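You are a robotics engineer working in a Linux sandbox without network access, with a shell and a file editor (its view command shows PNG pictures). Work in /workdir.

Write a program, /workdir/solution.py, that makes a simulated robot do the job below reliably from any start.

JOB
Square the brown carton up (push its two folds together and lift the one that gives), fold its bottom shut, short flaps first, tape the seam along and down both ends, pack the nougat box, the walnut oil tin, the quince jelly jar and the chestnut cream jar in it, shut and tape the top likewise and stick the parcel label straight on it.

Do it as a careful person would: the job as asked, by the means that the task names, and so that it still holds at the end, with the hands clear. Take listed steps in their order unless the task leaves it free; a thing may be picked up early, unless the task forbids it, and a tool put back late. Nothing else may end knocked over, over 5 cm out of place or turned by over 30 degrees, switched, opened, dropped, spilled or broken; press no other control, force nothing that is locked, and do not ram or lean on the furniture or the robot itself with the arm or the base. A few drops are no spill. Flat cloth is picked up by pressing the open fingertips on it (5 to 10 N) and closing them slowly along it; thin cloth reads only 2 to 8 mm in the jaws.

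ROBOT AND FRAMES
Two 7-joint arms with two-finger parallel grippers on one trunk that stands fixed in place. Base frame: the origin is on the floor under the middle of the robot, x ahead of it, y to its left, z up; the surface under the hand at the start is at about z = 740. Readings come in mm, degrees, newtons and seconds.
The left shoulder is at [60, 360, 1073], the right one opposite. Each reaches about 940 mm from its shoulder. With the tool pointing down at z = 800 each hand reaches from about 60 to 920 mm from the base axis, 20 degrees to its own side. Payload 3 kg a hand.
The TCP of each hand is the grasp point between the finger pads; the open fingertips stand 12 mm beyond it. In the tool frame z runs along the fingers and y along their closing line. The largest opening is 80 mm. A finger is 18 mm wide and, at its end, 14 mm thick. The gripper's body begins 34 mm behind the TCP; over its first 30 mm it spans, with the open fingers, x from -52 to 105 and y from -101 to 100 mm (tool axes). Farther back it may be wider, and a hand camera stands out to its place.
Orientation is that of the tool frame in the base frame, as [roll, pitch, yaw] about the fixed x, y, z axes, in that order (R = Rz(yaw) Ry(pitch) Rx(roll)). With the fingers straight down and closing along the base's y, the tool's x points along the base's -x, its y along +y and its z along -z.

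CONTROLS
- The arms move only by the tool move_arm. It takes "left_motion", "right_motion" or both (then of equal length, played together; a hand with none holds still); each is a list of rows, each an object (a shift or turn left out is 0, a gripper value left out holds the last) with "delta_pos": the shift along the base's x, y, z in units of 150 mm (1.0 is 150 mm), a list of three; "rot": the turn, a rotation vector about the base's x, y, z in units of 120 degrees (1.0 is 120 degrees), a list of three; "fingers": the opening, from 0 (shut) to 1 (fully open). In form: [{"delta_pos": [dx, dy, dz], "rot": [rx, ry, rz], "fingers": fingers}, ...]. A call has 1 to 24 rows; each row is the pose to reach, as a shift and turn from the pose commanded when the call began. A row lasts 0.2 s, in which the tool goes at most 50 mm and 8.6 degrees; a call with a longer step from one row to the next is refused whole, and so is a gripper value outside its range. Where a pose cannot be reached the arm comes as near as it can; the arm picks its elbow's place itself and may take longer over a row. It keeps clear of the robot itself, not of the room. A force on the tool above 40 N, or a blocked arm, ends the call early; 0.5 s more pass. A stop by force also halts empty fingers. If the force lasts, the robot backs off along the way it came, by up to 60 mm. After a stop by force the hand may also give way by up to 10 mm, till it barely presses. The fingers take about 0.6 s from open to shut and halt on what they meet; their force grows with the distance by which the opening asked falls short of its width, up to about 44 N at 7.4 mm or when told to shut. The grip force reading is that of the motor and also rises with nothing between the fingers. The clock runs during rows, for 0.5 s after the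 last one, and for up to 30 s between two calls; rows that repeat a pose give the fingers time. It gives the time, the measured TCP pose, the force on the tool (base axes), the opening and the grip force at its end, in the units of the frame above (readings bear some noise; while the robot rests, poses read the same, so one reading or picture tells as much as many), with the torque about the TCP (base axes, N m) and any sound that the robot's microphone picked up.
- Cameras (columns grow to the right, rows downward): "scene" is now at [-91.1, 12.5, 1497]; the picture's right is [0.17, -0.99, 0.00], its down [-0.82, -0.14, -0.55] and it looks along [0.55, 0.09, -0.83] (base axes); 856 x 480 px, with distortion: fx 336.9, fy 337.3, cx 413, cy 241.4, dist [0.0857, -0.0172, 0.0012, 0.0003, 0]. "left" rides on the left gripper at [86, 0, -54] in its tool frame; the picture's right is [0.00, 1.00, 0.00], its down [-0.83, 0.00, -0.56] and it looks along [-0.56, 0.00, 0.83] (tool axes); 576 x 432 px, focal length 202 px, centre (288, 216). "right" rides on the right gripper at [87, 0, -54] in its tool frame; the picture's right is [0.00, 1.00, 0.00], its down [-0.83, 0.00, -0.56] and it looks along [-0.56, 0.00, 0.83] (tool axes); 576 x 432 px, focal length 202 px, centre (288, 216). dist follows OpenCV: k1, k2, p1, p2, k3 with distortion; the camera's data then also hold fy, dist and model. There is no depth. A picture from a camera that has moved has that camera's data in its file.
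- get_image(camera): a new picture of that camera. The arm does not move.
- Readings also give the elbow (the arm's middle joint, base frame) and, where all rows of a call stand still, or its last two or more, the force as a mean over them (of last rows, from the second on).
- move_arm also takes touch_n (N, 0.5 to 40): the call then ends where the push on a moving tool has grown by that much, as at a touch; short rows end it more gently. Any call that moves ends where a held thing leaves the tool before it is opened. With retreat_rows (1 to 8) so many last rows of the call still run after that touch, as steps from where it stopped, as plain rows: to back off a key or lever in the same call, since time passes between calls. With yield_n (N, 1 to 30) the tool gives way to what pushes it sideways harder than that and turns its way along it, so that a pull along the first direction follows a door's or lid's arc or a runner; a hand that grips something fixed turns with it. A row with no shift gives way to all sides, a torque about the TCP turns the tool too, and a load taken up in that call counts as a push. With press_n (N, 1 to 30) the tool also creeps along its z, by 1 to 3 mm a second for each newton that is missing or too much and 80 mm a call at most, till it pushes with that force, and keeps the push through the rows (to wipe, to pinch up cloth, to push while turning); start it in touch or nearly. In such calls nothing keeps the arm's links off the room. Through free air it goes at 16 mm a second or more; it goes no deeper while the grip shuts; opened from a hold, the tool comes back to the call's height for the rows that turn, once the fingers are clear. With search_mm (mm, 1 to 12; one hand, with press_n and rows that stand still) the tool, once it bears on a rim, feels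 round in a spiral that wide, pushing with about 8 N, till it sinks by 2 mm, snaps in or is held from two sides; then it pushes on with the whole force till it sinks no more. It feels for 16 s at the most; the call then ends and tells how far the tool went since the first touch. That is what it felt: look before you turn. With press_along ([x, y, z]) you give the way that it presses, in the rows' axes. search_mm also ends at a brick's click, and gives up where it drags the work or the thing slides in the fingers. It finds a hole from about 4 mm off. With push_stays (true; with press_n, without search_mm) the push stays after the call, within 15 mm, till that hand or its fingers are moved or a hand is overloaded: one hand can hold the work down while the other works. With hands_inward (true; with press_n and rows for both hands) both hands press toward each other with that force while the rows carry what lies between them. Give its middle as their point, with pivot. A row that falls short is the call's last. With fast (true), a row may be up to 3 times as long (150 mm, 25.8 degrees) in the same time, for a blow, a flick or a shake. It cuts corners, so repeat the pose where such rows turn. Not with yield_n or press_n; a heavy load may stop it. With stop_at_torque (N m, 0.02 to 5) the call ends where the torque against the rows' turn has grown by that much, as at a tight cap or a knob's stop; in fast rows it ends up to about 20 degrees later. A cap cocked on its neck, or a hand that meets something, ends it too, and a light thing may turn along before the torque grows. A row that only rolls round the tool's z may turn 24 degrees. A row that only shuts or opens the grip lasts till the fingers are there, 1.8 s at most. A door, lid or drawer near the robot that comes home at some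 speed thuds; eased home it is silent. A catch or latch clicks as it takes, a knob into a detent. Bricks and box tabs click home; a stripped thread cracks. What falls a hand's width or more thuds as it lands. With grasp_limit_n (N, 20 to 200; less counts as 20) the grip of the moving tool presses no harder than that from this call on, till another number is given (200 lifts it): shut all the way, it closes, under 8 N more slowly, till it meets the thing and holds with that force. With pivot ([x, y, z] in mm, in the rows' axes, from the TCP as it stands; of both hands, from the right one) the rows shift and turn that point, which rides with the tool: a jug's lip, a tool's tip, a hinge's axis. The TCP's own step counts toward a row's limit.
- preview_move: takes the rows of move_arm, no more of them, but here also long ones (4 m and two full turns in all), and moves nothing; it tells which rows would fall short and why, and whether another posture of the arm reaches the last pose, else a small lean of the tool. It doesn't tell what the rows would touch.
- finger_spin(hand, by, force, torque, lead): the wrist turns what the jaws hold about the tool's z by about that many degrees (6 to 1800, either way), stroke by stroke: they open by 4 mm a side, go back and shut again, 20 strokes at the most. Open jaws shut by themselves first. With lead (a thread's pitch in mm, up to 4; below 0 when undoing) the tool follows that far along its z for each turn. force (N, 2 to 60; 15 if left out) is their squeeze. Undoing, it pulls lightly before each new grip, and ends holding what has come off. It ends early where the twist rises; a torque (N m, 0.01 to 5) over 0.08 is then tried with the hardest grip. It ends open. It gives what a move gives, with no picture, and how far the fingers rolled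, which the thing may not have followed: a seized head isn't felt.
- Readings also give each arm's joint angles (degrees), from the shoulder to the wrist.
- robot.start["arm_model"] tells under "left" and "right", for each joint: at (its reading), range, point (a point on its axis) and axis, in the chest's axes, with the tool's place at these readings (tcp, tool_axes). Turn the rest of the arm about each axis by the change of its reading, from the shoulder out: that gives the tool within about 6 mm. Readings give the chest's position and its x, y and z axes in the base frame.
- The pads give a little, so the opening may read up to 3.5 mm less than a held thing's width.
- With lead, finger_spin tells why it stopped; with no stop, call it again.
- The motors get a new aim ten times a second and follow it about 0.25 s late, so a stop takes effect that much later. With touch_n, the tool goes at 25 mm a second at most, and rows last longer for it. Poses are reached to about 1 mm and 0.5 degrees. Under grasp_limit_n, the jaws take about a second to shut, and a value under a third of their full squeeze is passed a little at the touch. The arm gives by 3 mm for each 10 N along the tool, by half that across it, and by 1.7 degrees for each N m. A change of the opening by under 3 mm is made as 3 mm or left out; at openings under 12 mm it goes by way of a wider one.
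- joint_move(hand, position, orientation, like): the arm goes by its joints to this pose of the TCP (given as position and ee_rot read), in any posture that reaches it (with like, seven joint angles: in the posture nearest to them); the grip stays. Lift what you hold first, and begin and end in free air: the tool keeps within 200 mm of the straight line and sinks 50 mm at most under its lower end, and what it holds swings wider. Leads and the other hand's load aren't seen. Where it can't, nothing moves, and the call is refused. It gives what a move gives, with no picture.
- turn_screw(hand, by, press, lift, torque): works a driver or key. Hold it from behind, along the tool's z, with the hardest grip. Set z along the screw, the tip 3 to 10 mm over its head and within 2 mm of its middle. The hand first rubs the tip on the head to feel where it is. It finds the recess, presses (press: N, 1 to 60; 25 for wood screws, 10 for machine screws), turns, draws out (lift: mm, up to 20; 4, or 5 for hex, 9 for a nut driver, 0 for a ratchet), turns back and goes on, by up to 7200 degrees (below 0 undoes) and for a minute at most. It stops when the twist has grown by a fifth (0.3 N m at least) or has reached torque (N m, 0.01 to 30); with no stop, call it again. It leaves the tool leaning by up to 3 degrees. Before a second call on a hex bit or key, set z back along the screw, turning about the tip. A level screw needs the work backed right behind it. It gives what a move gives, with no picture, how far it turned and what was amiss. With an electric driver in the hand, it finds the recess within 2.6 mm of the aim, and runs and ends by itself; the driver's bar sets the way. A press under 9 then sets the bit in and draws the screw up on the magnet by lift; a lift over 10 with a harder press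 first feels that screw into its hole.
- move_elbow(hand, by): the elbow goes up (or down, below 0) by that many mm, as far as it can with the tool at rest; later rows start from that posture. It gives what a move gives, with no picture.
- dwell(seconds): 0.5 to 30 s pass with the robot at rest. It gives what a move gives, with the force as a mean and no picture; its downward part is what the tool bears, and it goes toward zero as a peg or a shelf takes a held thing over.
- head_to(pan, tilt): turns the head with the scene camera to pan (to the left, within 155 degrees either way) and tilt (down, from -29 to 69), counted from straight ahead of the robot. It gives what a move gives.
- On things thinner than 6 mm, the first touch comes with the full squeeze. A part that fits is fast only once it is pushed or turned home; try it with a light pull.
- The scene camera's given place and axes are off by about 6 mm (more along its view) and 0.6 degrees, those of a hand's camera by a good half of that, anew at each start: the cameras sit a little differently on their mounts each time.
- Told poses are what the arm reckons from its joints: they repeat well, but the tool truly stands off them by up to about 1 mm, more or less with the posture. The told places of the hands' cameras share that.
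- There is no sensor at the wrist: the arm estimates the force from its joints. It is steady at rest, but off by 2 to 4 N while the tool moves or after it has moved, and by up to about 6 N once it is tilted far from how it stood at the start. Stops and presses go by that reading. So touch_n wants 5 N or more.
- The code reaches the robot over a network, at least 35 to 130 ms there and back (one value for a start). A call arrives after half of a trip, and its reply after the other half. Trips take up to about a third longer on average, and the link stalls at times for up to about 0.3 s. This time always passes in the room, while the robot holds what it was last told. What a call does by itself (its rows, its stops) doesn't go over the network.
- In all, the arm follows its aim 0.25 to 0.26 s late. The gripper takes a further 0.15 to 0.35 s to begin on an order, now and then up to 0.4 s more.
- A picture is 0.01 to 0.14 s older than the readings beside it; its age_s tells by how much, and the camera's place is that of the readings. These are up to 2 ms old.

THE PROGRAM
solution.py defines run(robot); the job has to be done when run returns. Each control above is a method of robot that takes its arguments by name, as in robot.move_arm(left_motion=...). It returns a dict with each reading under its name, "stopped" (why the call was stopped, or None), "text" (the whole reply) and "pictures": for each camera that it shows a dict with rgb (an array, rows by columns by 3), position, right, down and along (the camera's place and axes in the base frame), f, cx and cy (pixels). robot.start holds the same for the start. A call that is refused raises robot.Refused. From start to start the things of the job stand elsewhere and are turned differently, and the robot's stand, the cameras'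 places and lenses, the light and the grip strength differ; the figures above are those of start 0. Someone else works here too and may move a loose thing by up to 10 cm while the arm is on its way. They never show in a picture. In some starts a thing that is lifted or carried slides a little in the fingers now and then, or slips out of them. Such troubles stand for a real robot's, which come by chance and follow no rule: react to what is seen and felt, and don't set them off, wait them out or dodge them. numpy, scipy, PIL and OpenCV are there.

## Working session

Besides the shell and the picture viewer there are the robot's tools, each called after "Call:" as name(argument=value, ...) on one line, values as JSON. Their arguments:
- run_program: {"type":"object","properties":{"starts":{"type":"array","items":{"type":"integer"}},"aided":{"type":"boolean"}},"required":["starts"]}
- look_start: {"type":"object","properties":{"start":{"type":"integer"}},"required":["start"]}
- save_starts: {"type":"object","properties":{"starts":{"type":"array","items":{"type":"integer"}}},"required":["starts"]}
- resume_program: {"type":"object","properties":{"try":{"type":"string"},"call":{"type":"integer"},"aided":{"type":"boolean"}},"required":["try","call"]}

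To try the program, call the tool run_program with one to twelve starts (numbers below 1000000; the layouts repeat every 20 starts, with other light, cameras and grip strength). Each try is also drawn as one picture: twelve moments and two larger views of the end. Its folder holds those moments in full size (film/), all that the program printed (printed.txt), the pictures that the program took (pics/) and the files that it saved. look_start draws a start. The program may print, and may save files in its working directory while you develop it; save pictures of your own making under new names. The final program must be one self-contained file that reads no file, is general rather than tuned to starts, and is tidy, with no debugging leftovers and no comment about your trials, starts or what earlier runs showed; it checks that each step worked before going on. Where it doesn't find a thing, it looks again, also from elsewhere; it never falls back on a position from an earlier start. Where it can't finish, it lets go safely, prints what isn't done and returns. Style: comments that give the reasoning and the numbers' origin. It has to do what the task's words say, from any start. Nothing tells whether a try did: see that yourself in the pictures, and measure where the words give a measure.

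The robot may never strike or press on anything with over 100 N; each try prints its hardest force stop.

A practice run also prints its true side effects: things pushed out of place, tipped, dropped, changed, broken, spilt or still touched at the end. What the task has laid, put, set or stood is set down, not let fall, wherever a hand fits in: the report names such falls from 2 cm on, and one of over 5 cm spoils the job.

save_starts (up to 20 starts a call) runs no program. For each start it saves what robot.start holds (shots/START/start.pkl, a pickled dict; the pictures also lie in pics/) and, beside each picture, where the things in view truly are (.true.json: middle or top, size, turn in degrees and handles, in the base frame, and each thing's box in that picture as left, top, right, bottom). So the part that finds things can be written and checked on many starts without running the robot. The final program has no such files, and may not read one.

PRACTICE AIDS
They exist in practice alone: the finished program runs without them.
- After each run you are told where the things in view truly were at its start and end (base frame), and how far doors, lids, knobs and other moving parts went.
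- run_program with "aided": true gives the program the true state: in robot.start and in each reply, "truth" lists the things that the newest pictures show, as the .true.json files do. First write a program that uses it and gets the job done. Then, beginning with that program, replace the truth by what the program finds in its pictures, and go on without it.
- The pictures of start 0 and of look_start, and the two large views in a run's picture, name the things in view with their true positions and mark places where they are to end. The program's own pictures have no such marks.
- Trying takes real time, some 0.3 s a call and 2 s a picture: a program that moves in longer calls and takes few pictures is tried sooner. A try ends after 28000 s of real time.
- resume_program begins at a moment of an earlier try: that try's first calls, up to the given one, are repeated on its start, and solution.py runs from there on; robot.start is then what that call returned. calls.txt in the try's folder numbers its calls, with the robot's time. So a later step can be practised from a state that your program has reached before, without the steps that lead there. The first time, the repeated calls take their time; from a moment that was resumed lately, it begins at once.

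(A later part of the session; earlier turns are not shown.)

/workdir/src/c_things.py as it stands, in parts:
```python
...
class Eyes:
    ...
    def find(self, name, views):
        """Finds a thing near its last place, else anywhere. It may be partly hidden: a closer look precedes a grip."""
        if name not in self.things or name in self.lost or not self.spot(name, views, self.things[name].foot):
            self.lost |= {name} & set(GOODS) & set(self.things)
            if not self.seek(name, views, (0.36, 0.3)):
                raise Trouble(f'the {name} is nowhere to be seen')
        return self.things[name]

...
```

```bash
cd /workdir && n=$(grep -n "LEANED" runs/115_start1/log.txt | cut -d: -f1); sed -n "$((n-9)),\$p" runs/115_start1/log.txt | grep -v -E "check |spot (qui|che)|plan " | cut -c1-150 | sed -n '1,62p'; sed -n '626,636p' runs/115_start1/calls.txt | tr '\n' ';'; echo; grep -h -B3 "held thing left" runs/{09,10,11}*/log.txt | grep -A3 -E "took (nougat|walnut|quince|chestnut)" | grep -o -E "took [a-z]+|row [0-9]+" | tr '\n' ' '
```

```text
  carton [ 381.8 -267.7  -88.3   90.4    0.1   24.5    1.4   -1.6] 0.78 0.87 ERR [ 0.8 -0.7] -0.3 0.6 [ 0.   1.1  0.7 -1.6]
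    LEANED right 65 #615 (89.8, [304.0, -269.0, 792.0], 92.0, 90) f90 r90 b90 l90 / f0 r-0 b1 l23 L [-1.  2.  1.] R [ 0. -0.  0.]
PLAN {'chestnut cream jar': 0.59, 'nougat box': 0.98}
TOP empty [37, 0, 0, 0] #621
ACT raise the short flaps bend #621
  best 1 13
  #633 STOP stopped in row 5 (right hand): the force on the tool passed its limit at 43 N (the readings are from after the stop); the commanded pose i
TROUBLE raise the short flaps stopped in row 5 (right hand): the force on the tool passed its limit at 43 N (the readings are from after the stop); th
  carton [ 382.7 -281.5  -88.1   90.1   -0.1    2.1    1.7   -2.6] 0.81 0.88 ERR [ 0.7 -1. ] -0.1 0.3 [-0.2  0.7  1.  -2.6]
     #645 (89.8, [305.0, -283.0, 792.0], 92.0, 90) f90 r90 b90 l90 / f0 r-0 b1 l1 L [-2.  2.  0.] R [-1.  0.  1.]
ACT bend the long flaps bend #645
  best 2 11
TROUBLE bend the long flaps left hand out of reach, approached as far as the arm can: row 4 (row 4: the arm would meet the other arm; short by 5.0 mm 
  carton [ 383.  -292.3  -88.4   90.2    0.    -3.     1.4   -0.9] 0.8 0.9 ERR [ 0.7 -0.6] -0.4 0.4 [-0.1  0.5  0.7 -0.9]
     #679 (89.8, [305.0, -294.0, 792.0], 92.0, 90) f90 r90 b90 l90 / f0 r-0 b1 l-4 L [ 2.  2. -0.] R [-0.  0.  1.]
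ACT bend the long flaps bend #679
  best 4 19
    bent #698 (89.8, [309.0, -292.0, 792.0], 91.0, 90) f90 r90 b90 l90 / f0 r-0 b-97 l-21 L [3. 2. 7.] R [-5. -1. 20.]
    bent #702 (89.8, [306.0, -294.0, 792.0], 92.0, 90) f90 r90 b90 l90 / f-93 r-0 b-48 l-21 L [-6.  2.  8.] R [-1.  0. 20.]
  carton [ 383.8 -292.5  -89.1   90.1  -46.    -0.2  -47.4   -0.7] 0.87 0.84 ERR [ 0.5 -0.5] -0.1 0.3 [-0.3 -0.1  0.9 -0.7]
     #716 (89.8, [306.0, -294.0, 792.0], 91.0, 90) f90 r90 b90 l90 / f-46 r-0 b-48 l-0 L [-1.  1. -1.] R [-0.  0.  1.]
ACT pack the nougat box <lambda> #716
  spot nougat box [367.8 121.2  89.5] 0.83 0.93 ERR [-1.2 -0.8] -0.5
  spot walnut oil tin [512.6 -16.9  83. ] 0.61 0.66 ERR [ 0.6 -0.9] -1.0
  best 0 0
  aside nougat box
  best 0 0
  best 1 19
  slide [  11.5 -153.7    0. ]
  spot nougat box [368.5 121.3  89.5] 0.85 1.0 ERR [-0.5 -0.7] -0.5
  MOVED #731 nougat box [369.0, 122.0, 757.0] [382.0, -31.0, 757.0]
  carton [ 384.  -292.8  -89.1   90.1  -46.2   -0.   -48.    -0.6] 0.87 0.84 ERR [ 0.7 -0.8] -0.1 0.3 [-0.5  0.1  0.3 -0.6]
     #742 (89.8, [306.0, -294.0, 792.0], 91.0, 90) f90 r90 b90 l90 / f-46 r-0 b-48 l-0 L [-1. -0.  0.] R [-1.  0.  1.]
ACT pack the nougat box <lambda> #742
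  spot nougat box [381.6 -31.7  90.1] 0.71 0.7 ERR [-0.4 -0.7] 0.1
  spot walnut oil tin [512.5 -16.9  83.2] 0.62 0.68 ERR [ 0.5 -0.9] -0.8
  best 1 18
  spot nougat box [381.6 -30.7  89.5] 0.72 0.98 ERR [-0.4  0.3] -0.5
  took nougat box 43.6 12.8 [-2.  0.  1.]
LET GO nougat box [  0.  -1. 175.] #756
  carried nougat box [ 5.  8. 21.] [743.0, 777.0]
TROUBLE pack the nougat box the nougat box has slipped from the fingers
  carton [ 379.1 -293.3  -90.3   89.9  -45.5   -0.3  -46.5   -0.1] 0.86 0.83 ERR [ 0.9 -0.3] -0.3 0.1 [ 0.2 -0.2  1.7 -0.1]
     #773 (89.8, [301.0, -293.0, 792.0], 90.0, 90) f90 r90 b90 l90 / f-46 r-0 b-48 l-0 L [-0.  0.  1.] R [-1.  0.  1.]
    inside nougat box scene 0
    inside nougat box left 763
    packed nougat box [ -0.1 -25.1  20. ] -1.0 0 [743.0, 777.0]
TOP nougat box [1996, 0, 0, 0] #784
ACT pack the walnut oil tin <lambda> #784
  spot walnut oil tin [512.5 -16.7  83.6] 0.63 0.69 ERR [ 0.5 -0.7] -0.4
  best 1 17
  spot walnut oil tin [512.  -15.1  84.4] 0.64 0.65 ERR [0.  0.9] 0.4
  took walnut oil tin 36.0 31.4 [-1.  0.  0.]
  carried walnut oil tin [-3.  6. 27.] [760.0, 840.0]
  carton [ 379.4 -293.   -90.5   90.5  -45.3   -0.   -48.    -2.9] 0.85 0.87 ERR [ 1.2 -0. ] -0.5 0.7 [ 0.3  0.1  0.3 -2.9]
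     #809 (89.8, [301.0, -293.0, 792.0], 90.0, 90) f90 r90 b90 l90 / f-46 r-0 b-48 l-0 L [-2. -0.  2.] R [-1. -1.  1.]
    packed walnut oil tin [ 3.6 38.6 58. ] 0.0 33 [755.0, 840.0]
TOP walnut oil tin [1572, 2218, 0, 42] #814
ACT pack the quince jelly jar <lambda> #814
  best 7 10
  took quince jelly jar 43.2 32.3 [-1.  0.  0.]
  carried quince jelly jar [-1. -6. 18.] [754.0, 817.0]
626 1121.5 s move_arm;627 1123.7 s move_arm;628 1124.8 s move_arm;629 1125.6 s move_arm;630 1126.4 s move_arm;631 1127.2 s move_arm;632 1128.0 s move_arm;633 1129.7 s move_arm;634 1130.7 s move_arm;635 1132.1 s move_arm;636 1134.2 s move_arm;
took nougat row 4 row 4 took walnut row 5 row 5 took nougat took nougat row 4 took walnut row 4 took nougat took walnut row 8 took nougat took chestnut row 4 took nougat row 24 row 24 took nougat row 5 took nougat row 4 took chestnut row 4 
```

```bash
cd /workdir && for s in 1 3 5 6 7 9 10 12 13 15 18 19; do echo -n "$s: "; sed -n '/TOP empty/,$p' runs/115_start$s/log.txt | grep -E "carried|took" | sed 's/ jelly jar//; s/ cream jar//; s/ oil tin//; s/ box//; s/  carried//; s/\. / /g; s/\.0//g; s/  */ /g' | grep -E "walnut" | tr '\n' ';'; echo; done; for d in runs/114_start1 runs/0[89]*_start{1,21,41,61,81} runs/10*_start{1,21,41,61,81,101}; do [ -f $d/log.txt ] && echo -n "$d: " && grep -E "(carried|packed) (walnut|quince)" $d/log.txt | sed 's/ jelly jar//; s/ oil tin//; s/\. / /g; s/\.0//g; s/  */ /g' | tail -4 | tr '\n' ';' && echo; done 2>/dev/null; ls runs/115_start1/pics | grep png | sort -n | awk -F_ '$1>770 && $1<815' | tr '\n' ' '
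```

```text
1:  took walnut 36 31.4 [-1 0 0.]; walnut [-3 6 27.] [760, 840];
3:  took walnut 36 32.1 [ 2 -3 3.]; walnut [-1 -0 2.] [746, 813];
5:  took walnut 36 28.9 [ 1 -0 1.]; took walnut 36 28.9 [ 0 -1 0.]; took walnut 52.1 28.9 [-0 0 1.]; walnut [ 4 1 27.] [769, 843];
6:  took walnut 52 22.9 [ 1 -1 -1.]; walnut [1 1 3.] [740, 807]; took walnut 36.1 23.2 [-0 1 -0.]; walnut [-2 1 1.] [746, 813];
7:  took walnut 52 31.8 [-1 -1 2.];
9:  took walnut 36 25.1 [-0 -1 -1.]; walnut [2 1 2.] [745, 813];
10:  took walnut 36 21.2 [-2 -3 0.]; walnut [-1 -1 5.] [743, 824];
12:  took walnut 36.1 35.4 [0 0 2.]; walnut [-0 -1 3.] [745, 813];
13:  took walnut 35.9 44.1 [-0 0 0.]; walnut [1 1 4.] [746, 813];
15:  took walnut 36 33.2 [-1 -0 -0.]; walnut [-2 2 1.] [746, 813];
18:  took walnut 36 21 [-0 -1 2.]; walnut [ 1 -0 3.] [745, 812];
19:  took walnut 35.8 24.8 [-1 0 -0.]; walnut [-0 -1 0.] [740, 807]; took walnut 36 25.7 [-2 0 0.]; walnut [-0 0 2.] [746, 813];
runs/114_start1:  carried quince [-2 -6 15.] [754, 817]; packed quince [-55 2.4 38 ] 79 0 [747, 809]; packed walnut [ 3.7 38.8 56 ] 6 42 [754, 838]; packed quince [-52.8 -1.6 38 ] 85 0 [747, 809];
runs/086_start1:  carried walnut [-1 1 1.] [740, 807];
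runs/095_start21:  carried walnut [ 0 -0 4.] [746, 814]; packed walnut [ 0.8 46.3 37 ] 1 0 [743, 810]; carried quince [ 0 -7 20.] [755, 818]; packed quince [-54.9 2.5 38 ] 79 0 [747, 809];
runs/107_start81:  carried walnut [-4 2 19.] [758, 840]; packed walnut [ 3.4 38.5 58 ] 1 32 [756, 840]; carried quince [ 1 -5 18.] [755, 818]; packed quince [-54.3 3 38 ] 81 0 [747, 809];
783_scene.png 785_left.png 787_right.png 794_left.png 814_scene.png 
```

```bash
cd /workdir && for s in 3 6 9 12 13; do echo -n "$s: "; sed -n '/TOP empty/,$p' runs/115_start$s/log.txt | grep -E "carried" | sed 's/ jelly jar//; s/ cream jar//; s/ oil tin//; s/ box//; s/  carried//; s/\. / /g; s/\.0//g; s/  */ /g' | grep -v -E "walnut" | tr '\n' ';'; echo; done; sed -n '/ACT pack the walnut/,/TOP walnut/p' runs/115_start1/log.txt | grep -E "plan|MOVED|best|check lab" | cut -c1-140;  sed -n '/ACT pack the walnut/,/TOP walnut/p' runs/115_start10/log.txt | grep -E "plan|MOVED|best|spot wal|carton|packed" | cut -c1-140; grep -h "carried walnut" runs/{09,10,11}*/log.txt | grep -v "740.0, 807" | sed 's/.*\] \[//' | sort | uniq -c | sort -k1 -n -r | head -20; cat dev/aid.py | head -90
```

```text
3:  nougat [ 1 -1 0.] [745, 780]; quince [ 2 -8 15.] [736, 809]; chestnut [ 3 6 18.] [744, 801];
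6:  nougat [1 1 0.] [740, 774]; nougat [-0 -0 -2.] [745, 779]; quince [ 1 -4 16.] [756, 818]; chestnut [ 2 6 17.] [754, 817];
9:  nougat [-0 -1 0.] [745, 779]; quince [ 0 -6 16.] [735, 811]; chestnut [ 1 8 17.] [740, 802]; chestnut [ 0 7 16.] [746, 832];
12:  nougat [ 1 -2 2.] [740, 774]; nougat [-0 -2 1.] [745, 779]; quince [-1 -6 16.] [756, 818]; chestnut [-1 4 17.] [731, 801]; chestnut [ 2 -1 8.] [739, 806]; chestnut [ 0 6 16.] [756, 818];
13:  nougat [-2 0 1.] [740, 774]; nougat [ 1 -1 1.] [745, 779]; quince [-1 -3 15.] [740, 802]; quince [-1 -1 14.] [757, 819]; chestnut [-1 6 13.] [740, 802]; chestnut [-2 4 14.] [757, 819];
  plan right (34, False, array([-42., -25.,   4., 135.,   2.,  69., -40.]))
  best 1 17
  plan left (17, False, array([ 49.,  11.,  -6.,  95., -11.,  84., -51.]))
  plan left (34, True, array([ 47., -12.,  -1., 123.,  -0.,  69.,  46.]))
  plan right (34, True, array([-40., -26.,   4., 136.,   2.,  70., -36.]))
  check label feeder [471.3 133.4 -77.9] 0.66 1.0 ERR [-0.6 -1.1] 0.1
  plan left (34, False, array([-31., -31.,   0., 140.,   0.,  71., -31.]))
  plan right (25, False, array([ 10., -31.,   0., 140.,   0.,  71.,  10.]))
  spot walnut oil tin [284.7 -13.8 188.2] 0.6 0.82 ERR [-4.3 -1.8] -0.8
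  plan right (34, False, array([-42., -25.,   4., 135.,   2.,  69., -40.]))
  best 1 17
  plan left (17, False, array([  66.,  -24.,   -1.,  137.,  -17.,   64., -100.]))
  spot walnut oil tin [284.7 -12.6   9.7] 0.45 0.6 ERR [-4.3 -0.6] 0.7
  plan left (34, False, array([ 42., -13.,  -1., 124.,  -0.,  69.,  41.]))
  plan right (34, True, array([-38., -25.,   8., 136.,   4.,  70., -32.]))
  carton [ 512.1 -258.1  -89.    90.2  -44.8   -0.8  -46.7   -1.8] 0.8 0.84 ERR [1.1 0.1] 0.0 0.4 [ 0.1  3.1  0.5 -1.8]
    packed walnut oil tin [ 1.7 42.9 37. ] 179.0 0 [743.0, 810.0]
  plan left (34, False, array([-31., -31.,   0., 140.,   0.,  71., -31.]))
  plan right (34, False, array([ 14.,  -7.,  -3., 117.,  -0.,  69.,  12.]))
     18 746.0, 813.0]
      9 745.0, 813.0]
      9 740.0, 808.0]
      4 745.0, 812.0]
      2 758.0, 840.0]
      2 746.0, 814.0]
      2 741.0, 808.0]
      1 769.0, 843.0]
      1 760.0, 840.0]
      1 744.0, 782.0]
      1 743.0, 824.0]

# ---- development aids
import re, pickle, time, traceback, warnings, base64
warnings.filterwarnings('ignore')
np.set_printoptions(precision=1,suppress=True,linewidth=200)
LOG=open('log.txt','w'); KNOWN={}; DATA=[]; RESUME=None; ROBOT=[None]
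def note(*a):
    print(*a,file=LOG); LOG.flush()
def truth(rep):
    t=rep.get('truth') or []
    if isinstance(t,dict): t=t['things']
    return {x['name']:x for x in t}
def true_carton(like):
    """the true carton in the stance of like"""
    g=lambda n:vec(*KNOWN['brown carton'+n]['centre'])
    l,r,f,k=g(' left wall'),g(' right wall'),g(''),g(' back wall'); mid=(l+r+f+k)/4
    u=heading(KNOWN['brown carton']['yaw']); u=u if u@like.u>0 else -u
    c=like.but(foot=mid,yaw=like.yaw+wrap(bearing(u)-like.yaw)); skew=KNOWN['brown carton left wall']['now']
    flaps=[]
    for side in SIDES:
        m,_,out,_,h=c.but(skew=skew).wall(side); p=m+c.axes[:,2]*(h+20)
        n=min((n for n in KNOWN if n.endswith(' flap')),key=lambda n:np.linalg.norm(vec(*KNOWN[n]['centre'])-p))
        flaps.append(KNOWN[n]['now'])
    return c.but(skew=skew,flaps=flaps)
def versus(eyes,name,got):
    try:
        if name=='carton':
            t=true_carton(got); return 'ERR',(got.foot-t.foot)[:2],round(got.yaw-t.yaw,1),round(got.skew-t.skew,1),got.flaps-t.flaps
        t=KNOWN[{'tape gun':'red tape gun'}.get(name,name)]; p=vec(*t['centre'][:2])
        if name==FEEDER: p=p-heading(t['yaw']+90)[:2]*12.4
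        return 'ERR',got[:2]-p,0 if 'jar' in name else round(wrap(got[2]-t['yaw'],180),1)
    except KeyError: return ()
class Counted:
    def __init__(s,r,n=0): s.r=r; s.n=n; s.start=r.start; s.Refused=r.Refused; KNOWN.update(truth(r.start))
    def __getattr__(s,k):
        def f(**kw):
            assert s.n<CAP,"call cap"; out=getattr(s.r,k)(**kw); s.n+=1; s.last=out; T=truth(out)
            for n,t in T.items():
                if n in KNOWN and 'carton' not in n and np.linalg.norm(vec(*t['centre'])-KNOWN[n]['centre'])>12 and abs(t['centre'][2]-KNOWN[n]['centre'][2])<2 and t['foot_top_z'][0]<742: note('  MOVED #%d'%s.n,n,KNOWN[n]['centre'],t['centre'])
            KNOWN.update(T)
            for l in out['text'].split('\n'):
                if l.startswith('heard') and not re.fullmatch(r'heard:( rip,?)+',l): note('  #%d'%s.n,l[:80])
            if out.get('stopped'): note('  #%d STOP'%s.n,out['stopped'][:150])
            return out
        return f
_view=Eyes.view
def _saving(self,name):
    v=_view(self,name); p=self.rig.robot.last['pictures'][name]
    DATA.append(dict(n=self.rig.robot.n,name=name,told=v.told,error=v.error.copy(),tone=self.table_tones[name],clear=np.packbits(v.clear>0.5),truth=pickle.dumps(KNOWN),pic={k:x for k,x in p.items() if k!='rgb'}))
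    with open('views.pkl','ab') as f: pickle.dump(DATA[-1],f)
    return v
Eyes.view=_saving
def tr(rig,tag=''):
    f=KNOWN.get('brown carton'); fl=' / '.join(' '.join('%s%.0f'%(s[0],KNOWN.get('brown carton %s %s flap'%(s,end),{'now':0})['now']) for s in SIDES) for end in('bottom','top')) if f else ''
    note('   ',tag,'#%d'%rig.robot.n,f and (KNOWN['brown carton left wall']['now'],f['centre'],f['yaw'],f['tilt']),fl,'L',rig.force('left').round(),'R',rig.force('right').round())

def gun_truth(rig,grip):
    g=KNOWN.get('red tape gun')
    if g:
        p,R=compose(rig.pose('right'),inverse(grip)); c,h=(R.T@(vec(*x)-p)-Z*29 for x in(g['centre'],g['handles'][0]))
        note('    gun in hand: centre err',c,'roller side err %.1f'%(c[2]+(c[2]-h[2])*141.5/93),rig.force('right').round())
def good_truth(rig,carton,name):
    g=KNOWN.get(name)
    if g: note('    packed',name,turn(Z,-carton.yaw)@(vec(*g['centre'])-carton.foot),g['yaw'],g['tilt'],g['foot_top_z'])
def label_truth(rig,tag):
    l=KNOWN.get('parcel label')
    if l: note('    label',tag,l['centre'],l['yaw'],l['tilt'],l['foot_top_z'],rig.force('left').round())
def save_job(job,k):
    e=job.eyes; B=lambda b:b and dict(b.__dict__)
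    pickle.dump(dict(n=job.rig.robot.n,k=k,start={a:b for a,b in job.rig.robot.first.items() if a not in('pictures','truth')},things={n:B(b) for n,b in job.things.items()},
        table=B(e.table),errors=e.errors,tones=e.table_tones,mounts=e.mounts,home=B(job.gun_home),stand=job.gun_stand,station=job.station,known=KNOWN,
        carton={n:getattr(job.carton,n) for n in('foot','yaw','lying','shut_below','shut_above','skew','flaps')}),open('ck_%d.pkl'%k,'wb'))
def boot(robot):
    r=Counted(robot); r.first=robot.start
    if not RESUME: return Job(r),0
    S=pickle.loads(base64.b64decode(RESUME)); r.n=S['n']; r.first=S['start']; KNOWN.update(S['known'])
    def B(d):
        b=Block.__new__(Block); b.stance=0; b.__dict__.update(d); return b
    r.start={**S['start'],**r.dwell(seconds=.5)}; r.start['arm_model']=S['start']['arm_model']
    r.start['pictures']={h:dict(position=X,right=X,down=Y,along=Z) for h in HANDS}
    job=Job(r); e=job.eyes; job.things.update({n:B(d) for n,d in S['things'].items()})
    e.table,e.errors,e.table_tones,e.mounts=B(S['table']),S['errors'],S['tones'],S['mounts']
    job.gun_home,job.station,job.carton=B(S["home"]),S["station"],Carton(**S['carton'])
    job.gun_stand=S.get('stand') or (job.things[GUN].foot,job.things[GUN].yaw); job.things['oddments']=Block((250,-535,60),(110,170,120)).put(e.table.foot,0)
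    if CALL:
        r.get_image(camera='scene')
        r.n=CALL+1; job.carton=true_carton(job.carton.but(**STANCE))
    for n in FIX: t=KNOWN[n]; job.things[n]=KINDS[n].body.put(t['centre'],t['yaw'])
    job.carton=e.carton(job.carton)
    return job,S['k']
```

```bash
cd /workdir && grep -n -h "entry = \|TIN: Packing" dev/src_1440/d_job.py dev/src_110/d_job.py; for f in $(ls -d runs/*/solution.py); do echo "$(echo $f | cut -c6-8) $(grep -h -E 'entry = |TIN: Packing|TIN: dict' $f | tr -s ' ' | tr '\n' ' ' | cut -c1-170)"; done | awk '{k=$0; sub(/^[0-9]+ /,"",k); if(k!=p){print}; p=k}'
```

```text
16:    TIN: Packing(vec(0, 46.5, 5), Y, 15, 0, 32),
936:            entry = shifted(end, -axes @ unit(level(packing.slot, 0)) * (2 if name == TIN else 7))
16:    TIN: Packing(vec(0, 46.5, 5), Y, 15, 0, 32),
944:            entry = shifted(end, -axes @ unit(level(packing.slot, 0)) * (2 if name == TIN else 7))
080  TIN: Packing(vec(0, 46.5, 5), Y, 15, 0, 32, 200),  entry = shifted(end, -axes @ unit(level(packing.slot, 0)) * (2 if name == TIN else 7)) 
085 
086  TIN: Packing(vec(0, 46.5, 5), Y, 15, 0, 32, 200),  entry = shifted(end, -axes @ unit(level(packing.slot, 0)) * (2 if name == TIN else 7)) 
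088  TIN: Packing(vec(0, 46.5, 5), Y, 15, 0, 32),  entry = shifted(end, -axes @ unit(level(packing.slot, 0)) * (2 if name == TIN else 7)) 
```

```bash
cd /workdir && python3 - <<'E'
import re,glob,numpy as np
R=[]
for f in glob.glob('runs/11[45]_start*/log.txt'):
    L=open(f).read(); i=max(L.find('TOP empty'),L.find('PLAN')); j=L.find('ACT fold the short',i)
    for m in re.finditer(r'carton \[([^\]]*)\].*\[([^\]]*)\]\n',L[i:j if j>0 else None]):
        a=np.array(m[1].split(),float); e=np.array(m[2].split(),float); R.append((f[5:17],*a[4:],*e))
A=np.array([r[1:] for r in R]); print(len(A)); print('short err pct',np.percentile(np.abs(A[:,[5,7]]),[50,90,99,100]).round(1),'long',np.percentile(np.abs(A[:,[4,6]]),[50,90,99,100]).round(1))
for r in R:
    if max(r[2],r[4])>9 or max(abs(r[6]),abs(r[8]))>7: print(r)
E
grep -c "ACT raise" runs/115_start*/log.txt | tr '\n' ' '; grep -c "ACT bend" runs/115_start*/log.txt | sed 's/runs.115_//; s/.log.txt//' | tr '\n' ' '
```

```text
164
short err pct [1.1 2.3 3.2 3.5] long [0.8 2.4 3.  3.4]
('114_start19/', np.float64(-43.2), np.float64(1.7), np.float64(-5.3), np.float64(33.2), np.float64(-3.0), np.float64(1.2), np.float64(1.3), np.float64(1.5))
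('114_start19/', np.float64(-42.8), np.float64(33.5), np.float64(-8.1), np.float64(0.0), np.float64(-2.9), np.float64(1.5), np.float64(1.1), np.float64(0.5))
('114_start19/', np.float64(-41.7), np.float64(25.2), np.float64(-8.8), np.float64(0.6), np.float64(-1.9), np.float64(1.3), np.float64(0.4), np.float64(0.8))
('114_start19/', np.float64(-42.2), np.float64(25.1), np.float64(-8.8), np.float64(-1.1), np.float64(-2.4), np.float64(1.2), np.float64(0.4), np.float64(-0.9))
('114_start19/', np.float64(-42.1), np.float64(25.4), np.float64(-8.7), np.float64(-0.6), np.float64(-2.3), np.float64(1.5), np.float64(0.5), np.float64(-0.4))
('114_start19/', np.float64(-42.4), np.float64(25.5), np.float64(-8.4), np.float64(-0.2), np.float64(-2.6), np.float64(1.6), np.float64(0.8), np.float64(0.0))
('114_start5/l', np.float64(-45.7), np.float64(4.9), np.float64(-47.4), np.float64(11.5), np.float64(-0.4), np.float64(2.3), np.float64(-1.9), np.float64(1.2))
('114_start5/l', np.float64(-45.7), np.float64(4.1), np.float64(-45.9), np.float64(10.4), np.float64(-0.4), np.float64(1.5), np.float64(-0.4), np.float64(0.1))
('114_start5/l', np.float64(-45.8), np.float64(3.9), np.float64(-45.9), np.float64(10.7), np.float64(-0.7), np.float64(2.1), np.float64(-0.5), np.float64(0.5))
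('114_start5/l', np.float64(-45.5), np.float64(3.3), np.float64(-45.7), np.float64(11.0), np.float64(-0.4), np.float64(1.5), np.float64(-0.3), np.float64(0.8))
('114_start5/l', np.float64(-45.8), np.float64(3.4), np.float64(-45.7), np.float64(10.9), np.float64(-0.7), np.float64(1.6), np.float64(-0.3), np.float64(0.7))
('114_start5/l', np.float64(-45.8), np.float64(3.3), np.float64(-45.7), np.float64(11.0), np.float64(-0.7), np.float64(1.5), np.float64(-0.3), np.float64(0.8))
('114_start5/l', np.float64(-45.8), np.float64(3.5), np.float64(-45.9), np.float64(11.1), np.float64(-0.7), np.float64(1.7), np.float64(-0.5), np.float64(0.9))
('114_start5/l', np.float64(-45.8), np.float64(3.7), np.float64(-46.1), np.float64(11.1), np.float64(-0.7), np.float64(1.9), np.float64(-0.7), np.float64(0.9))
('114_start5/l', np.float64(-45.8), np.float64(3.7), np.float64(-46.1), np.float64(11.0), np.float64(-0.7), np.float64(1.9), np.float64(-0.7), np.float64(0.8))
('114_start5/l', np.float64(-45.6), np.float64(3.5), np.float64(-45.9), np.float64(11.4), np.float64(-0.5), np.float64(1.7), np.float64(-0.5), np.float64(1.2))
runs/115_start1/log.txt:1 runs/115_start10/log.txt:0 runs/115_start12/log.txt:0 runs/115_start13/log.txt:0 runs/115_start15/log.txt:0 runs/115_start18/log.txt:0 runs/115_start19/log.txt:0 runs/115_start3/log.txt:0 runs/115_start5/log.txt:0 runs/115_start6/log.txt:0 runs/115_start7/log.txt:0 runs/115_start9/log.txt:0 start1:4 start10:2 start12:2 start13:2 start15:2 start18:3 start19:2 start3:2 start5:4 start6:2 start7:2 start9:2 
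```

```bash
cd /workdir && grep -n "name == TIN" src/d_job.py && grep -n "raise_short_flaps" src/*.py
```

```text
172:                    edgewise = name == TIN and angle % 180 > 0
253:        upright = PACKING[name]._replace(lean=0, offset=0, depth=23 if name == TIN else 12)
1028:            entry = shifted(end, -axes @ unit(level(packing.slot, 0)) * (2 if name == TIN else 7))
src/d_job.py:942:    def raise_short_flaps(self):
src/d_job.py:1009:            self.raise_short_flaps()
src/d_job.py:1011:            self.raise_short_flaps()
```

```bash
cd /workdir && sed -n 925,1130p src/d_job.py
```

```text
        def options():
            for by in np.outer((1, 0.7, 0.4), carton.u * farthest):
                if (rig.room([STILL, shifted(STILL, by)], shape, but) > least
                        and self.eyes.table.distance(carton.foot + by + FOOTING * 0.7).max() < 0):
                    for hand, way in self.ways_to_flap(carton, HANDS[int(farthest > 0)]):
                        yield hand, by, way[:3] + [shifted(way[2], by)]

        rig.park(*HANDS)
        hand, by, way = self.best(option for option in options() if rig.room(option[-1], hand_points(40)) > 3)
        note('  pull', by)
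        self.expected = [carton.but(foot=carton.foot + by)]
        rig.prepare(**{hand: way})
        self.take_flap(hand, way)
        rig.move(step=8, **{hand: way[-1]})
        rig.grip(hand, 30)

    def raise_short_flaps(self):
        """A short flap that leans in would be caught by the hand or a good. Tilted outward, it comes back upright."""
        def bend(carton):
            rig, side = self.rig, max(HANDS, key=carton.flap)
            rig.park(*HANDS)
            hand, way = self.best(o for o in self.ways_to_flap(carton, side) if rig.room(o[1], hand_points(40)) > 3)
            self.expected = [carton.but(flaps=np.where(np.isin(SIDES, side), 0, carton.flaps))]
            rig.prepare(**{hand: way})
            with self.holding(hand, way):
                tr(rig, 'raised')
                rig.call('dwell', seconds=0.5)

        self.achieve('raise the short flaps', lambda c: max(map(c.flap, HANDS)) < 10 + 2 * self.attempt, bend, tries=4)

    def set_long_flaps(self, low, high, outward):
        """Brings the long flaps between two angles. They spring back by 20 degrees, or by half of a wide bend."""
        def wrong(carton):
            return [side for side in ('back', 'front') if not low < carton.flap(side) < high]

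        def plan(carton, sides, hand, lean):
            """The other hand's hold on a short flap, and this hand's ways along the long ones."""
            end, ways = carton.u * (1 if hand == 'right' else -1), []
            for side in sides:
                out, angle = carton.wall(side)[2], carton.flap(side)
                R = turn(carton.u, 12 * (side == 'back')) @ leaning(end, end, 15)         # away from the leaflet
                if angle > low:                             # the fingertips push on its inner face
                    way = [place(carton.on_flap(side, a, 64, 0) + end * 50 + Z * 2, R, tip(R, 0, out - Z))
                           for a in np.linspace(angle + 16, outward, 12)]
                else:                                       # the fingers' back pushes on its free edge
                    way = [place(carton.on_flap(side, a) + end * 50 - Z * 14, R, tip(R, 0, -out - Z))
                           for a in np.linspace(angle, 8, 8)]
                    way.insert(0, shifted(way[0], out * 14))
                ways.append([at_height(way[0], 955)] + way)                      # just over the flaps
            holder = HANDS[hand == 'left']
            hold = self.way_to_flap(carton, holder, lean)   # its tilt keeps the wrists apart
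            whole = [shifted(ways[0][0], end * 170)] * len(hold) + sum(ways, [])
            return hand, hold, ways, {hand: whole, holder: hold + hold[-1:] * (len(whole) - len(hold))}

        def bend(carton):
            rig, sides = self.rig, wrong(carton)
            rig.park(*HANDS)
            plans = [plan(carton, sides[:count], hand, lean) for count in range(len(sides), 0, -1)
                     for hand, lean in (('right', 20), ('left', 0), ('right', 0), ('left', -15))]
            hand, hold, ways, both = self.best((p for p in plans if rig.room(p[-1][p[0]], hand_points(0)) > 3), 9)
            holder, aside = HANDS[hand == 'left'], both[hand][0]
            flaps = np.where(np.isin(SIDES, sides[:len(ways)]), outward / 2 + 1, carton.flaps)
            self.expected = [carton.but(flaps=np.where(np.isin(SIDES, holder), 0, flaps))]
            rig.prepare(fingers=0, **both)
            with self.holding(holder, hold):
                rig.move(**{hand: aside})
                for way in ways:
                    rig.move(**{hand: way[0]})
                    rig.move(step=15, **{hand: way[1]})
                    rig.move(step=8, **{hand: way[2:]})
                    tr(rig, 'bent')
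                    rig.move(step=15, **{hand: way[-2::-1]})
                rig.move(**{hand: aside})

        self.achieve('bend the long flaps', lambda c: not wrong(c), bend, tries=5)

    def pack(self):
        def off(carton):
            return (home - carton.foot) @ carton.u

        home = self.carton.foot
        self.released.clear()
        for name in GOODS:                                  # the flaps are spread, so that the hand gets to the rim
            self.raise_short_flaps()
            self.set_long_flaps(-90, -35 if name == GOODS[0] else -25, outward=-95)
            self.raise_short_flaps()
            self.achieve(f'pack the {name}', lambda c: self.packed(c, name), lambda c: self.stow(c, name), tries=9)
            with suppress(Trouble):                         # it may have been drawn or knocked aside
                self.achieve('draw the carton back', lambda c: abs(off(c)) < 45, lambda c: self.pull(c, off(c)), 2)
        self.set_long_flaps(-32, 1, outward=-30)            # long flaps that lean in would jam the short ones

    def stowing_ways(self, name, thing):
        """Ways (hand, opening, poses) from a grip on a good to its place; it enters nearer the carton's middle.

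        It travels and turns as low as things allow and rises only beside the carton, away from the table's edge.
        """
        rig, carton, packing = self.rig, self.carton, PACKING[name]
        axes, walls = turn(Z, carton.yaw), [carton.block()]
        camera = axes @ packing.camera
        for far_round, hand, (opening, grip) in product((0, 1), HANDS, self.grips(name, thing, packing, camera)[:6]):
            end = (carton.foot + axes @ packing.slot + camera * packing.offset + Z * (grip[0][2] - TABLE),
                   leaning(camera, -camera, packing.lean))
            entry = shifted(end, -axes @ unit(level(packing.slot, 0)) * (2 if name == TIN else 7))
            load = load_points(thing, grip, opening)
            least = min(12, rig.room([grip], load, name, walls) - 1)
            for height, share in product((grip[0][2] + 15, grip[0][2] + 95, 1000), (0.6, 0.45, 0.3)):
                beside = level(between(grip, entry, share)[0], height), entry[1]
                way = swings(at_height(grip, height), beside)[far_round] + [at_height(p, 1000) for p in (beside, entry)]
                if rig.room(way[:-1], load, name, walls * int(height < 1000)) > least:
                    if rig.room(way[3:], load, name) > 10:
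                        yield hand, opening, [grip] + way + [shifted(entry, Z * 110), shifted(entry, Z * 20), end]
                    break

    def packed(self, carton, name):
        """True once a good has been set down in the carton, or has slipped and fallen into it.

        In there, the others may hide it; then it counts as inside if it is nowhere else on the table.
        """
        eyes, good = self.eyes, self.released.pop(name, None)
        if good:
            inside = carton.but(shut_above=True).block().distance(good.centre) < 0
            if name in eyes.lost:
                inside = eyes.shows_inside(carton, name) or inside and not eyes.seek(name, eyes.views)
            if inside:
                del self.things[name]
                good_truth(self.rig, carton, name)
        return name not in self.things

    def stow(self, carton, name):
        """Packs a good; if it is hemmed in, toppled or too far off for that, it first gets a better place."""
        self.eyes.find(name, self.eyes.views)
        for good in set(GOODS) & set(self.things) - {name}:
            with suppress(Trouble):                         # it may be in the way, but it isn't needed yet
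                self.eyes.find(good, self.eyes.views)
        self.rig.park(*HANDS)
        try:
            self.carry(name, lambda thing: self.best(self.stowing_ways(name, thing), least=4 * (self.attempt < 2)))
        except Cramped:
            side = np.sign((self.things[name].foot - carton.foot) @ carton.u)
            try:
                self.set_aside(name, carton.foot + carton.u * 280 * side, carton.block().points(25))
            except Cramped:                                 # it may have fallen so near that the hand has no room
                if carton.block().distance(self.things[name].foot) > 130:
                    raise
                self.pull(carton, -140 * side, but=name)

    # ------------------------------------------------------------------------------------------------ labelling

    def label(self):
        rig, eyes = self.rig, self.eyes

        def labelled(carton):
            shape = {'paper': [box((-45, 45), (-30, 30), carton.top[2] - TABLE + vec(0, 0.5))]}
            _, yaw, score = search(eyes.views, shape, carton.foot, 90, carton.yaw + np.arange(-30, 31, 3))
            note('  label', yaw - carton.yaw, round(score, 2))
            if score > 0.4 and abs(yaw - carton.yaw) > 10:  # peeling it off again would spoil it
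                print('The label is stuck on askew.')
            return score > 0.4

        def go_on(carton):
            feeder = self.things[FEEDER]
            drawn = bool(pinch) and search(eyes.views, {'paper': [LABEL]}, feeder.foot, 10, [feeder.yaw])[2] < 0.4
            rig.park('right')
            if not drawn:                                   # else it still clings to the finger
                feeder = eyes.find(FEEDER, eyes.glance('left', level(feeder.foot - X * 70, 940), -X) or eyes.views)
            try:
                pinches = [pinch] if drawn else product((0, -25, -38, 25), (1, -1))
                pinch[:], middle, ways = self.best(self.labelling_ways(carton, feeder, pinches), 8,
                                                   least=6 if self.attempt < 2 else 0)
            except Cramped:                                 # the carton stands too near the feeder
                foot = self.free_place(carton.foot - Y * 110, CIRCLE, FOOTING * 0.9)
                return self.shift(carton, carton.foot if foot is None else foot, -85)
            note('  option', pinch)
            rig.grip('left', 0 if drawn else 50)
            rig.grip('right', 14)
            rig.prepare(but=FEEDER, **ways)
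            if not drawn:
                self.draw_label(ways['left'])
            return self.lay_label(carton, middle, ways)

        pinch = []
        self.achieve('stick the label on', labelled, go_on, tries=7)

    @staticmethod
    def dabbing(carton, point):
        """The right fingertips on a point of the carton's top, with the wrist out of the left hand's way."""
        return place(point, leaning(carton.u, carton.u, 29), (9, 0, 12))

    def labelling_ways(self, carton, feeder, pinches):
        """Both hands' ways from the feeder to the middle of a long flap, where the leaflet shows the label.

        A pinch says how far askew the left hand comes in the label's plane, and on which side its camera is.
        """
        def holding(point, forward, slope):
            R = frame(forward * cosd(slope) - Z * sind(slope), np.cross(forward, Z) * camera)
            return place(point, R @ turn(Y, askew * camera))

        u, into = carton.u, heading(feeder.yaw + 90)
        for (askew, camera), side in product(pinches, (-37, 37)):
            end = feeder.foot + into * (LABEL_END + 16 - abs(askew) / 15) + Z * (LABEL_HEIGHT + 6)
            middle = carton.top + carton.v * side
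            draw = [holding(end + into * along + Z * up, into, 35)
                    for along, up in ((-50, 10), (0, 0), (-90, 36), (-90, 150))]
            lay = [holding(middle + u * (along - abs(askew) / 4) + Z * up, u, 48) for along, up in (
                (-8, 120), (-8, 66), (-8, 52), (-12, 46), (-16, 40), (-43, 40), (-63, 45), (-125, 80), (-125, 160))]
```

```bash
cd /workdir && grep -n -B6 -A12 "^PACKING" src/*.py | cut -c1-190 && sed -n 150,330p src/d_job.py
```

```text
src/d_job.py-8-TAB = 46                                                    # the leaflet shows the tape half way down the end walls
src/d_job.py-9-
src/d_job.py-10-# How each good is packed: its place (along u, v and up), the camera's side there, the hand's lean from that side,
src/d_job.py-11-# and how far from the middle and how deep the fingers take it. The hand (202 by 157 mm) only fits
src/d_job.py-12-# into the carton, or over its rim, in these ways. The short flaps make the floor 4 mm higher at the ends.
src/d_job.py-13-Packing = namedtuple('Packing', 'slot camera lean offset depth')
src/d_job.py:14:PACKING = {
src/d_job.py-15-    NOUGAT: Packing(vec(0, -30, 5), Y, 12, 22, 14),
src/d_job.py-16-    TIN: Packing(vec(0, 46.5, 5), Y, 15, 0, 32),
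src/d_job.py-17-    QUINCE: Packing(vec(-55, 0, 9), X, 0, 0, 12),
src/d_job.py-18-    CHESTNUT: Packing(vec(55, 0, 9), -X, 0, 0, 12),
src/d_job.py-19-}
src/d_job.py-20-# Opening and force. The thin box gives by 3 mm under the gentlest grip; the upturned gun has to swing in the fingers.
src/d_job.py-21-SQUEEZE = {(NOUGAT, 0): (41, 20), (GUN, 1): (0, 22)}
src/d_job.py-22-TABLE_TOP = Block((0, 0, TABLE / 2), (4000, 4000, TABLE))
src/d_job.py-23-CIRCLE = np.vstack([drum(0, 0, 140, [0]), drum(0, 0, 210, [120])])  # the room in which the carton and the fingers turn
src/d_job.py-24-FOOTING = drum(0, 0, 105, [0])                              # this much of it has to be table
src/d_job.py-25-STILL = np.zeros(3), np.eye(3)
src/d_job.py-26-EDGE = (-9, 0, 12)                                          # the fingertips' edge away from the camera
        raise Trouble(f'the {name} is not where it seemed to be')

    def look_again(self, name, hand, pose):
        """Makes sure from close by that a thing has not been moved or misjudged."""
        before = self.things[name]
        self.rig.move(**{hand: pose})
        self.eyes.spot(name, [self.eyes.view(hand)], before.foot)
        if distance(self.things[name].foot, before.foot) > 12 or self.things[name].stance != before.stance:
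            raise Trouble(f'the {name} is not as it seemed')

    def grips(self, name, thing, packing, camera=-X):
        """Grips on a good, as (opening, pose): first those with the most room and the camera on the given side."""
        size, found = 2 * KINDS[name].body.half, []
        angles = {NOUGAT: (0, 180), TIN: (0, 180, 90, 270)}.get(name, range(0, 360, 30))
        for angle in () if thing.stance else angles:
            along = heading(thing.yaw + angle)
            pose = (thing.foot + along * packing.offset + Z * (size[2] - packing.depth + 12),
                    leaning(along, -along, packing.lean))
            for slack in (22, 12):
                opening = size[int(angle % 180 == 0)] + slack
                room = self.rig.room([shifted(pose, Z * 200), pose], hand_points(opening), name, [self.carton.block()])
                if room > 2:
                    edgewise = name == TIN and angle % 180 > 0
                    found.append((min(room, 8) + slack / 2 + 2 * along @ camera - 6 * edgewise, opening, pose))
                    break
        return [grip[1:] for grip in sorted(found, key=lambda grip: -grip[0])]

    def carry(self, name, choose):
        """Takes a good along a way whose last poses lead straight down to its place, and lets go there."""
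        rig = self.rig
        hand, _, way = self.take(name, choose)
        width, thing = rig.width(hand), self.things[name]

        def check_hold():
            if abs(rig.width(hand) - width) > 4 or rig.squeeze(hand) < 5:
                self.things[name] = self.released[name] = KINDS[name].body.put(rig.aim[hand][0], thing.yaw)
                self.eyes.lost.add(name)
                raise Trouble(f'the {name} has slipped from the fingers')

        try:
            rig.move(step=10, **{hand: at_height(way[0], min(way[0][0][2] + 40, way[1][0][2]))})
            rig.move(step=30, **{hand: way[1:-2]})
            rig.move(step=10, **{hand: way[-2]})
            rig.move(step=4, **{hand: way[-1]})
        except Trouble:                                     # if it is still in the hand, it goes back to where it stood
            check_hold()
            here = rig.aim[hand][0]
            detours = [distance(a, here) + distance(here, b) - distance(a, b) for (a, _), (b, _) in zip(way, way[1:])]
            rig.move(step=25, **{hand: way[max(np.argmin(detours), 1):0:-1]})
            rig.move(step=8, **{hand: way[0]})
            raise
        note('  carried', name, rig.force(hand).round(), KNOWN.get(name, {}).get('foot_top_z'))
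        check_hold()
        centre, axes = compose(compose(way[-1], inverse(way[0])), (thing.centre, thing.axes))
        self.things[name] = self.released[name] = KINDS[name].body.put(centre, bearing(axes[:, 0]))
        self.eyes.lost.discard(name)
        rig.grip(hand, width + 14)
        rig.move(step=15, **{hand: [way[-2], shifted(way[-2], Z * 60)]})

    # ------------------------------------------------------------------------------------------------ making room

    def survey(self):
        """Finds everything and takes the gun out of the way."""
        self.carton = self.eyes.survey()
        self.gun_home = self.things[GUN]
        self.choose_station()
        self.gun_stand = self.move_gun(self.gun_stands()[:4])

    def choose_station(self):
        """The place where the carton is worked on has room for it lying flat and for the hands at their widest."""
        flat, lying = Carton(-Y * HALF_SHORT, -90, lying=True, skew=2), Carton((0, 0), -90, lying=True, shut_below=True)
        poses = self.rolling_way(lying, lying.but(lying=False), 'left', 45)[::2]
        poses += self.rolling_way(Carton((0, 0), -90, lying=False), lying, 'left', 45)[::2]
        poses += [self.left_stop(flat, a, -15) for a in (2, 60, 75, 92)]
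        shape = np.vstack([hand_points(80, 30), drum(0, 0, 55, (-130, -200))])            # with the wrist
        hands = np.vstack([shape @ R.T + p - Z * TABLE for p, R in poses])
        cloud = np.vstack([flat.block().points(25) - Z * TABLE, hands + Y * 8, CIRCLE])
        self.station = self.free_place(vec(500, -180), cloud, FOOTING, but=[GUN])
        if self.station is None or self.station[1] < -290:  # so far right, the left arm would be at full stretch
            self.station = self.free_place(vec(500, -180), cloud, FOOTING, but=[GUN, *GOODS])
        if self.station is None:
            raise Trouble('there is no room on the table')
        note('station', self.station, 'table', self.eyes.table.foot)
        for name in GOODS * 2:
            if name in self.things and self.things[name].distance(cloud + self.station).min() < 5:
                with suppress(Trouble):
                    self.set_aside(name, self.things[name].foot, cloud + self.station)
                self.back_off()
                self.eyes.find(name, self.eyes.overview(self.things[name].foot, 200))

    def set_aside(self, name, wish, keep_free):
        """Moves a good or, if it is hemmed in, a neighbour of it."""
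        foot = self.things[name].foot
        around = np.vstack([keep_free, Block(foot, (170, 170, 20)).points(25)])
        gaps = {good: distance(self.things[good].foot, foot) for good in GOODS if good in self.things}
        for good in sorted((good for good in gaps if gaps[good] < 200), key=gaps.get):
            with suppress(Cramped):
                return self.move_good(good, *((wish, keep_free) if good == name else (self.things[good].foot, around)))
        raise Cramped(f'the {name} is hemmed in')

    def move_good(self, name, wish, keep_free):
        """Moves a good as near to a wish as it can stand clear of some points, with room round it for the hand."""
        rig, body, carton = self.rig, KINDS[name].body, self.carton.block()
        upright = PACKING[name]._replace(lean=0, offset=0, depth=23 if name == TIN else 12)
        others = [thing for other, thing in self.things.items() if other != name] + [carton]

        def moves(thing):
            spots = Plan(level(wish), (300, 400), 20).points.reshape(-1, 3)
            for spot in spots[np.argsort(np.linalg.norm(spots - level(wish), axis=1))]:
                moved = body.put(spot, thing.yaw)
                if (self.eyes.table.distance(spot) < -60 and distance(spot, thing.foot) > 20 and spot[0] < 680
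                        and abs(spot[1] - self.station[1]) > 200          # else the carton would come to hide it
                        and min(other.distance(moved.points(15)).min() for other in others) > 35
                        and moved.distance(keep_free).min() > 20
                        and all(self.grips(name, body.put(spot + 6 * heading(a), thing.yaw), PACKING[name])
                                for a in (0, 120, 240))):
                    yield spot - thing.foot

        def lifts(thing):
            top = thing.axes[:, 2]
            if thing.stance:    # a toppled jar is stood up on the way; at these leans the hand clears the table
                grips = [(74, (thing.centre + top * 10, leaning(top * side, top, lean)))
                         for side, lean in ((-1, 50), (1, 30))]
                turns = [turn(Z, a) @ turn(np.cross(top, Z), 93) for a in (0, 70, -70, 140, -140)]
            else:
                grips = self.grips(name, thing, upright)[:4] or self.grips(name, thing, upright._replace(lean=-35))
                turns = [np.eye(3)]
            for by, R, (opening, grip), hand in product(islice(moves(thing), 3), turns, grips, HANDS):
                end = compose((thing.foot + by + Z * body.half[2], R), shifted(grip, -thing.centre))
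                low = not thing.stance and rig.room([grip, end], load_points(thing, grip), name, [carton]) > 5
                way = [shifted(between(grip, end, share), Z * (15 if low else 100)) for share in (0, 0.5, 1)]
                if rig.room([grip] + way + [end], hand_points(opening), name, [carton]) > 3:
                    yield hand, opening, [grip] + way + [shifted(end, Z * 14), end]

        rig.park(*HANDS)
        try:
            note('  aside', name)
            self.carry(name, lambda thing: self.best(lifts(thing)))
        except Cramped:
            if name != NOUGAT:                              # a taller thing would topple
                raise
            thing = self.things[name]
            self.slide_away(name, thing.foot + Z * 2 * body.half[2], moves(thing), 6)

    def slide_away(self, name, top, moves, newtons):
        """Where there is no room for the fingers beside a thing, their tips press on its top and slide it away."""
        rig, thing, carton = self.rig, self.things[name], [self.carton.block()]
        holds = [leaning(heading(angle)) for angle in (180, 135, 225, 90, 270)]
        holds += [leaning(out, out, 40) for out in (self.carton.u, -self.carton.u, -self.carton.v)]  # off a wall

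        def room(by):
            return rig.room([STILL, shifted(STILL, by)], thing.points(15), name, carton)

        def options():
            for by in moves:
                if room(by) > min(4, room(0 * by) - 1):
                    for R, hand in product(holds, HANDS):
                        way = [place(top + step, R, tip(R)) for step in (Z * 150, Z * 8, Z * 8 + by)]
                        if rig.room(way, hand_points(0), name, carton) > 3:
                            yield hand, by, way

        hand, by, way = self.best(islice(options(), 30))
        note('  slide', by)
        rig.prepare(fingers=0, but=name, **{hand: way})
        self.look_again(name, hand, way[0])
        rig.move(step=15, wary=True, **{hand: way[1]})
        if rig.feel(hand, -Z, newtons, 21):
            rig.slide(hand, by, step=8)
            self.things[name] = STANCES[name][thing.stance].body.put(thing.foot + by, thing.yaw, thing.stance)
        rig.slide(hand, Z * 60, step=15)
        rig.rise(hand)

    def gun_stands(self):
        """Places (foot, yaw) for the gun beside the station, with its head towards the robot, as it is taken up."""
        wish, stands = self.station - X * 40 - Y * 450, []
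        for width, yaw in product((720, 660), (195, 170, 180, 220, 145)):     # the hands' room beside the flat carton
            cloud = KINDS[GUN].body.points(25) @ turn(Z, yaw).T
            bench = Block(self.station - Y * 30, (330, width, 300))
            foot = self.free_place(wish, cloud, cloud * 0.9, but=[GUN], also=[bench])
            if foot is not None and self.rig.ease(right=[on_gun((foot, yaw), WORK_GRIP)]) > 8:
                stands.append((foot, yaw))
```

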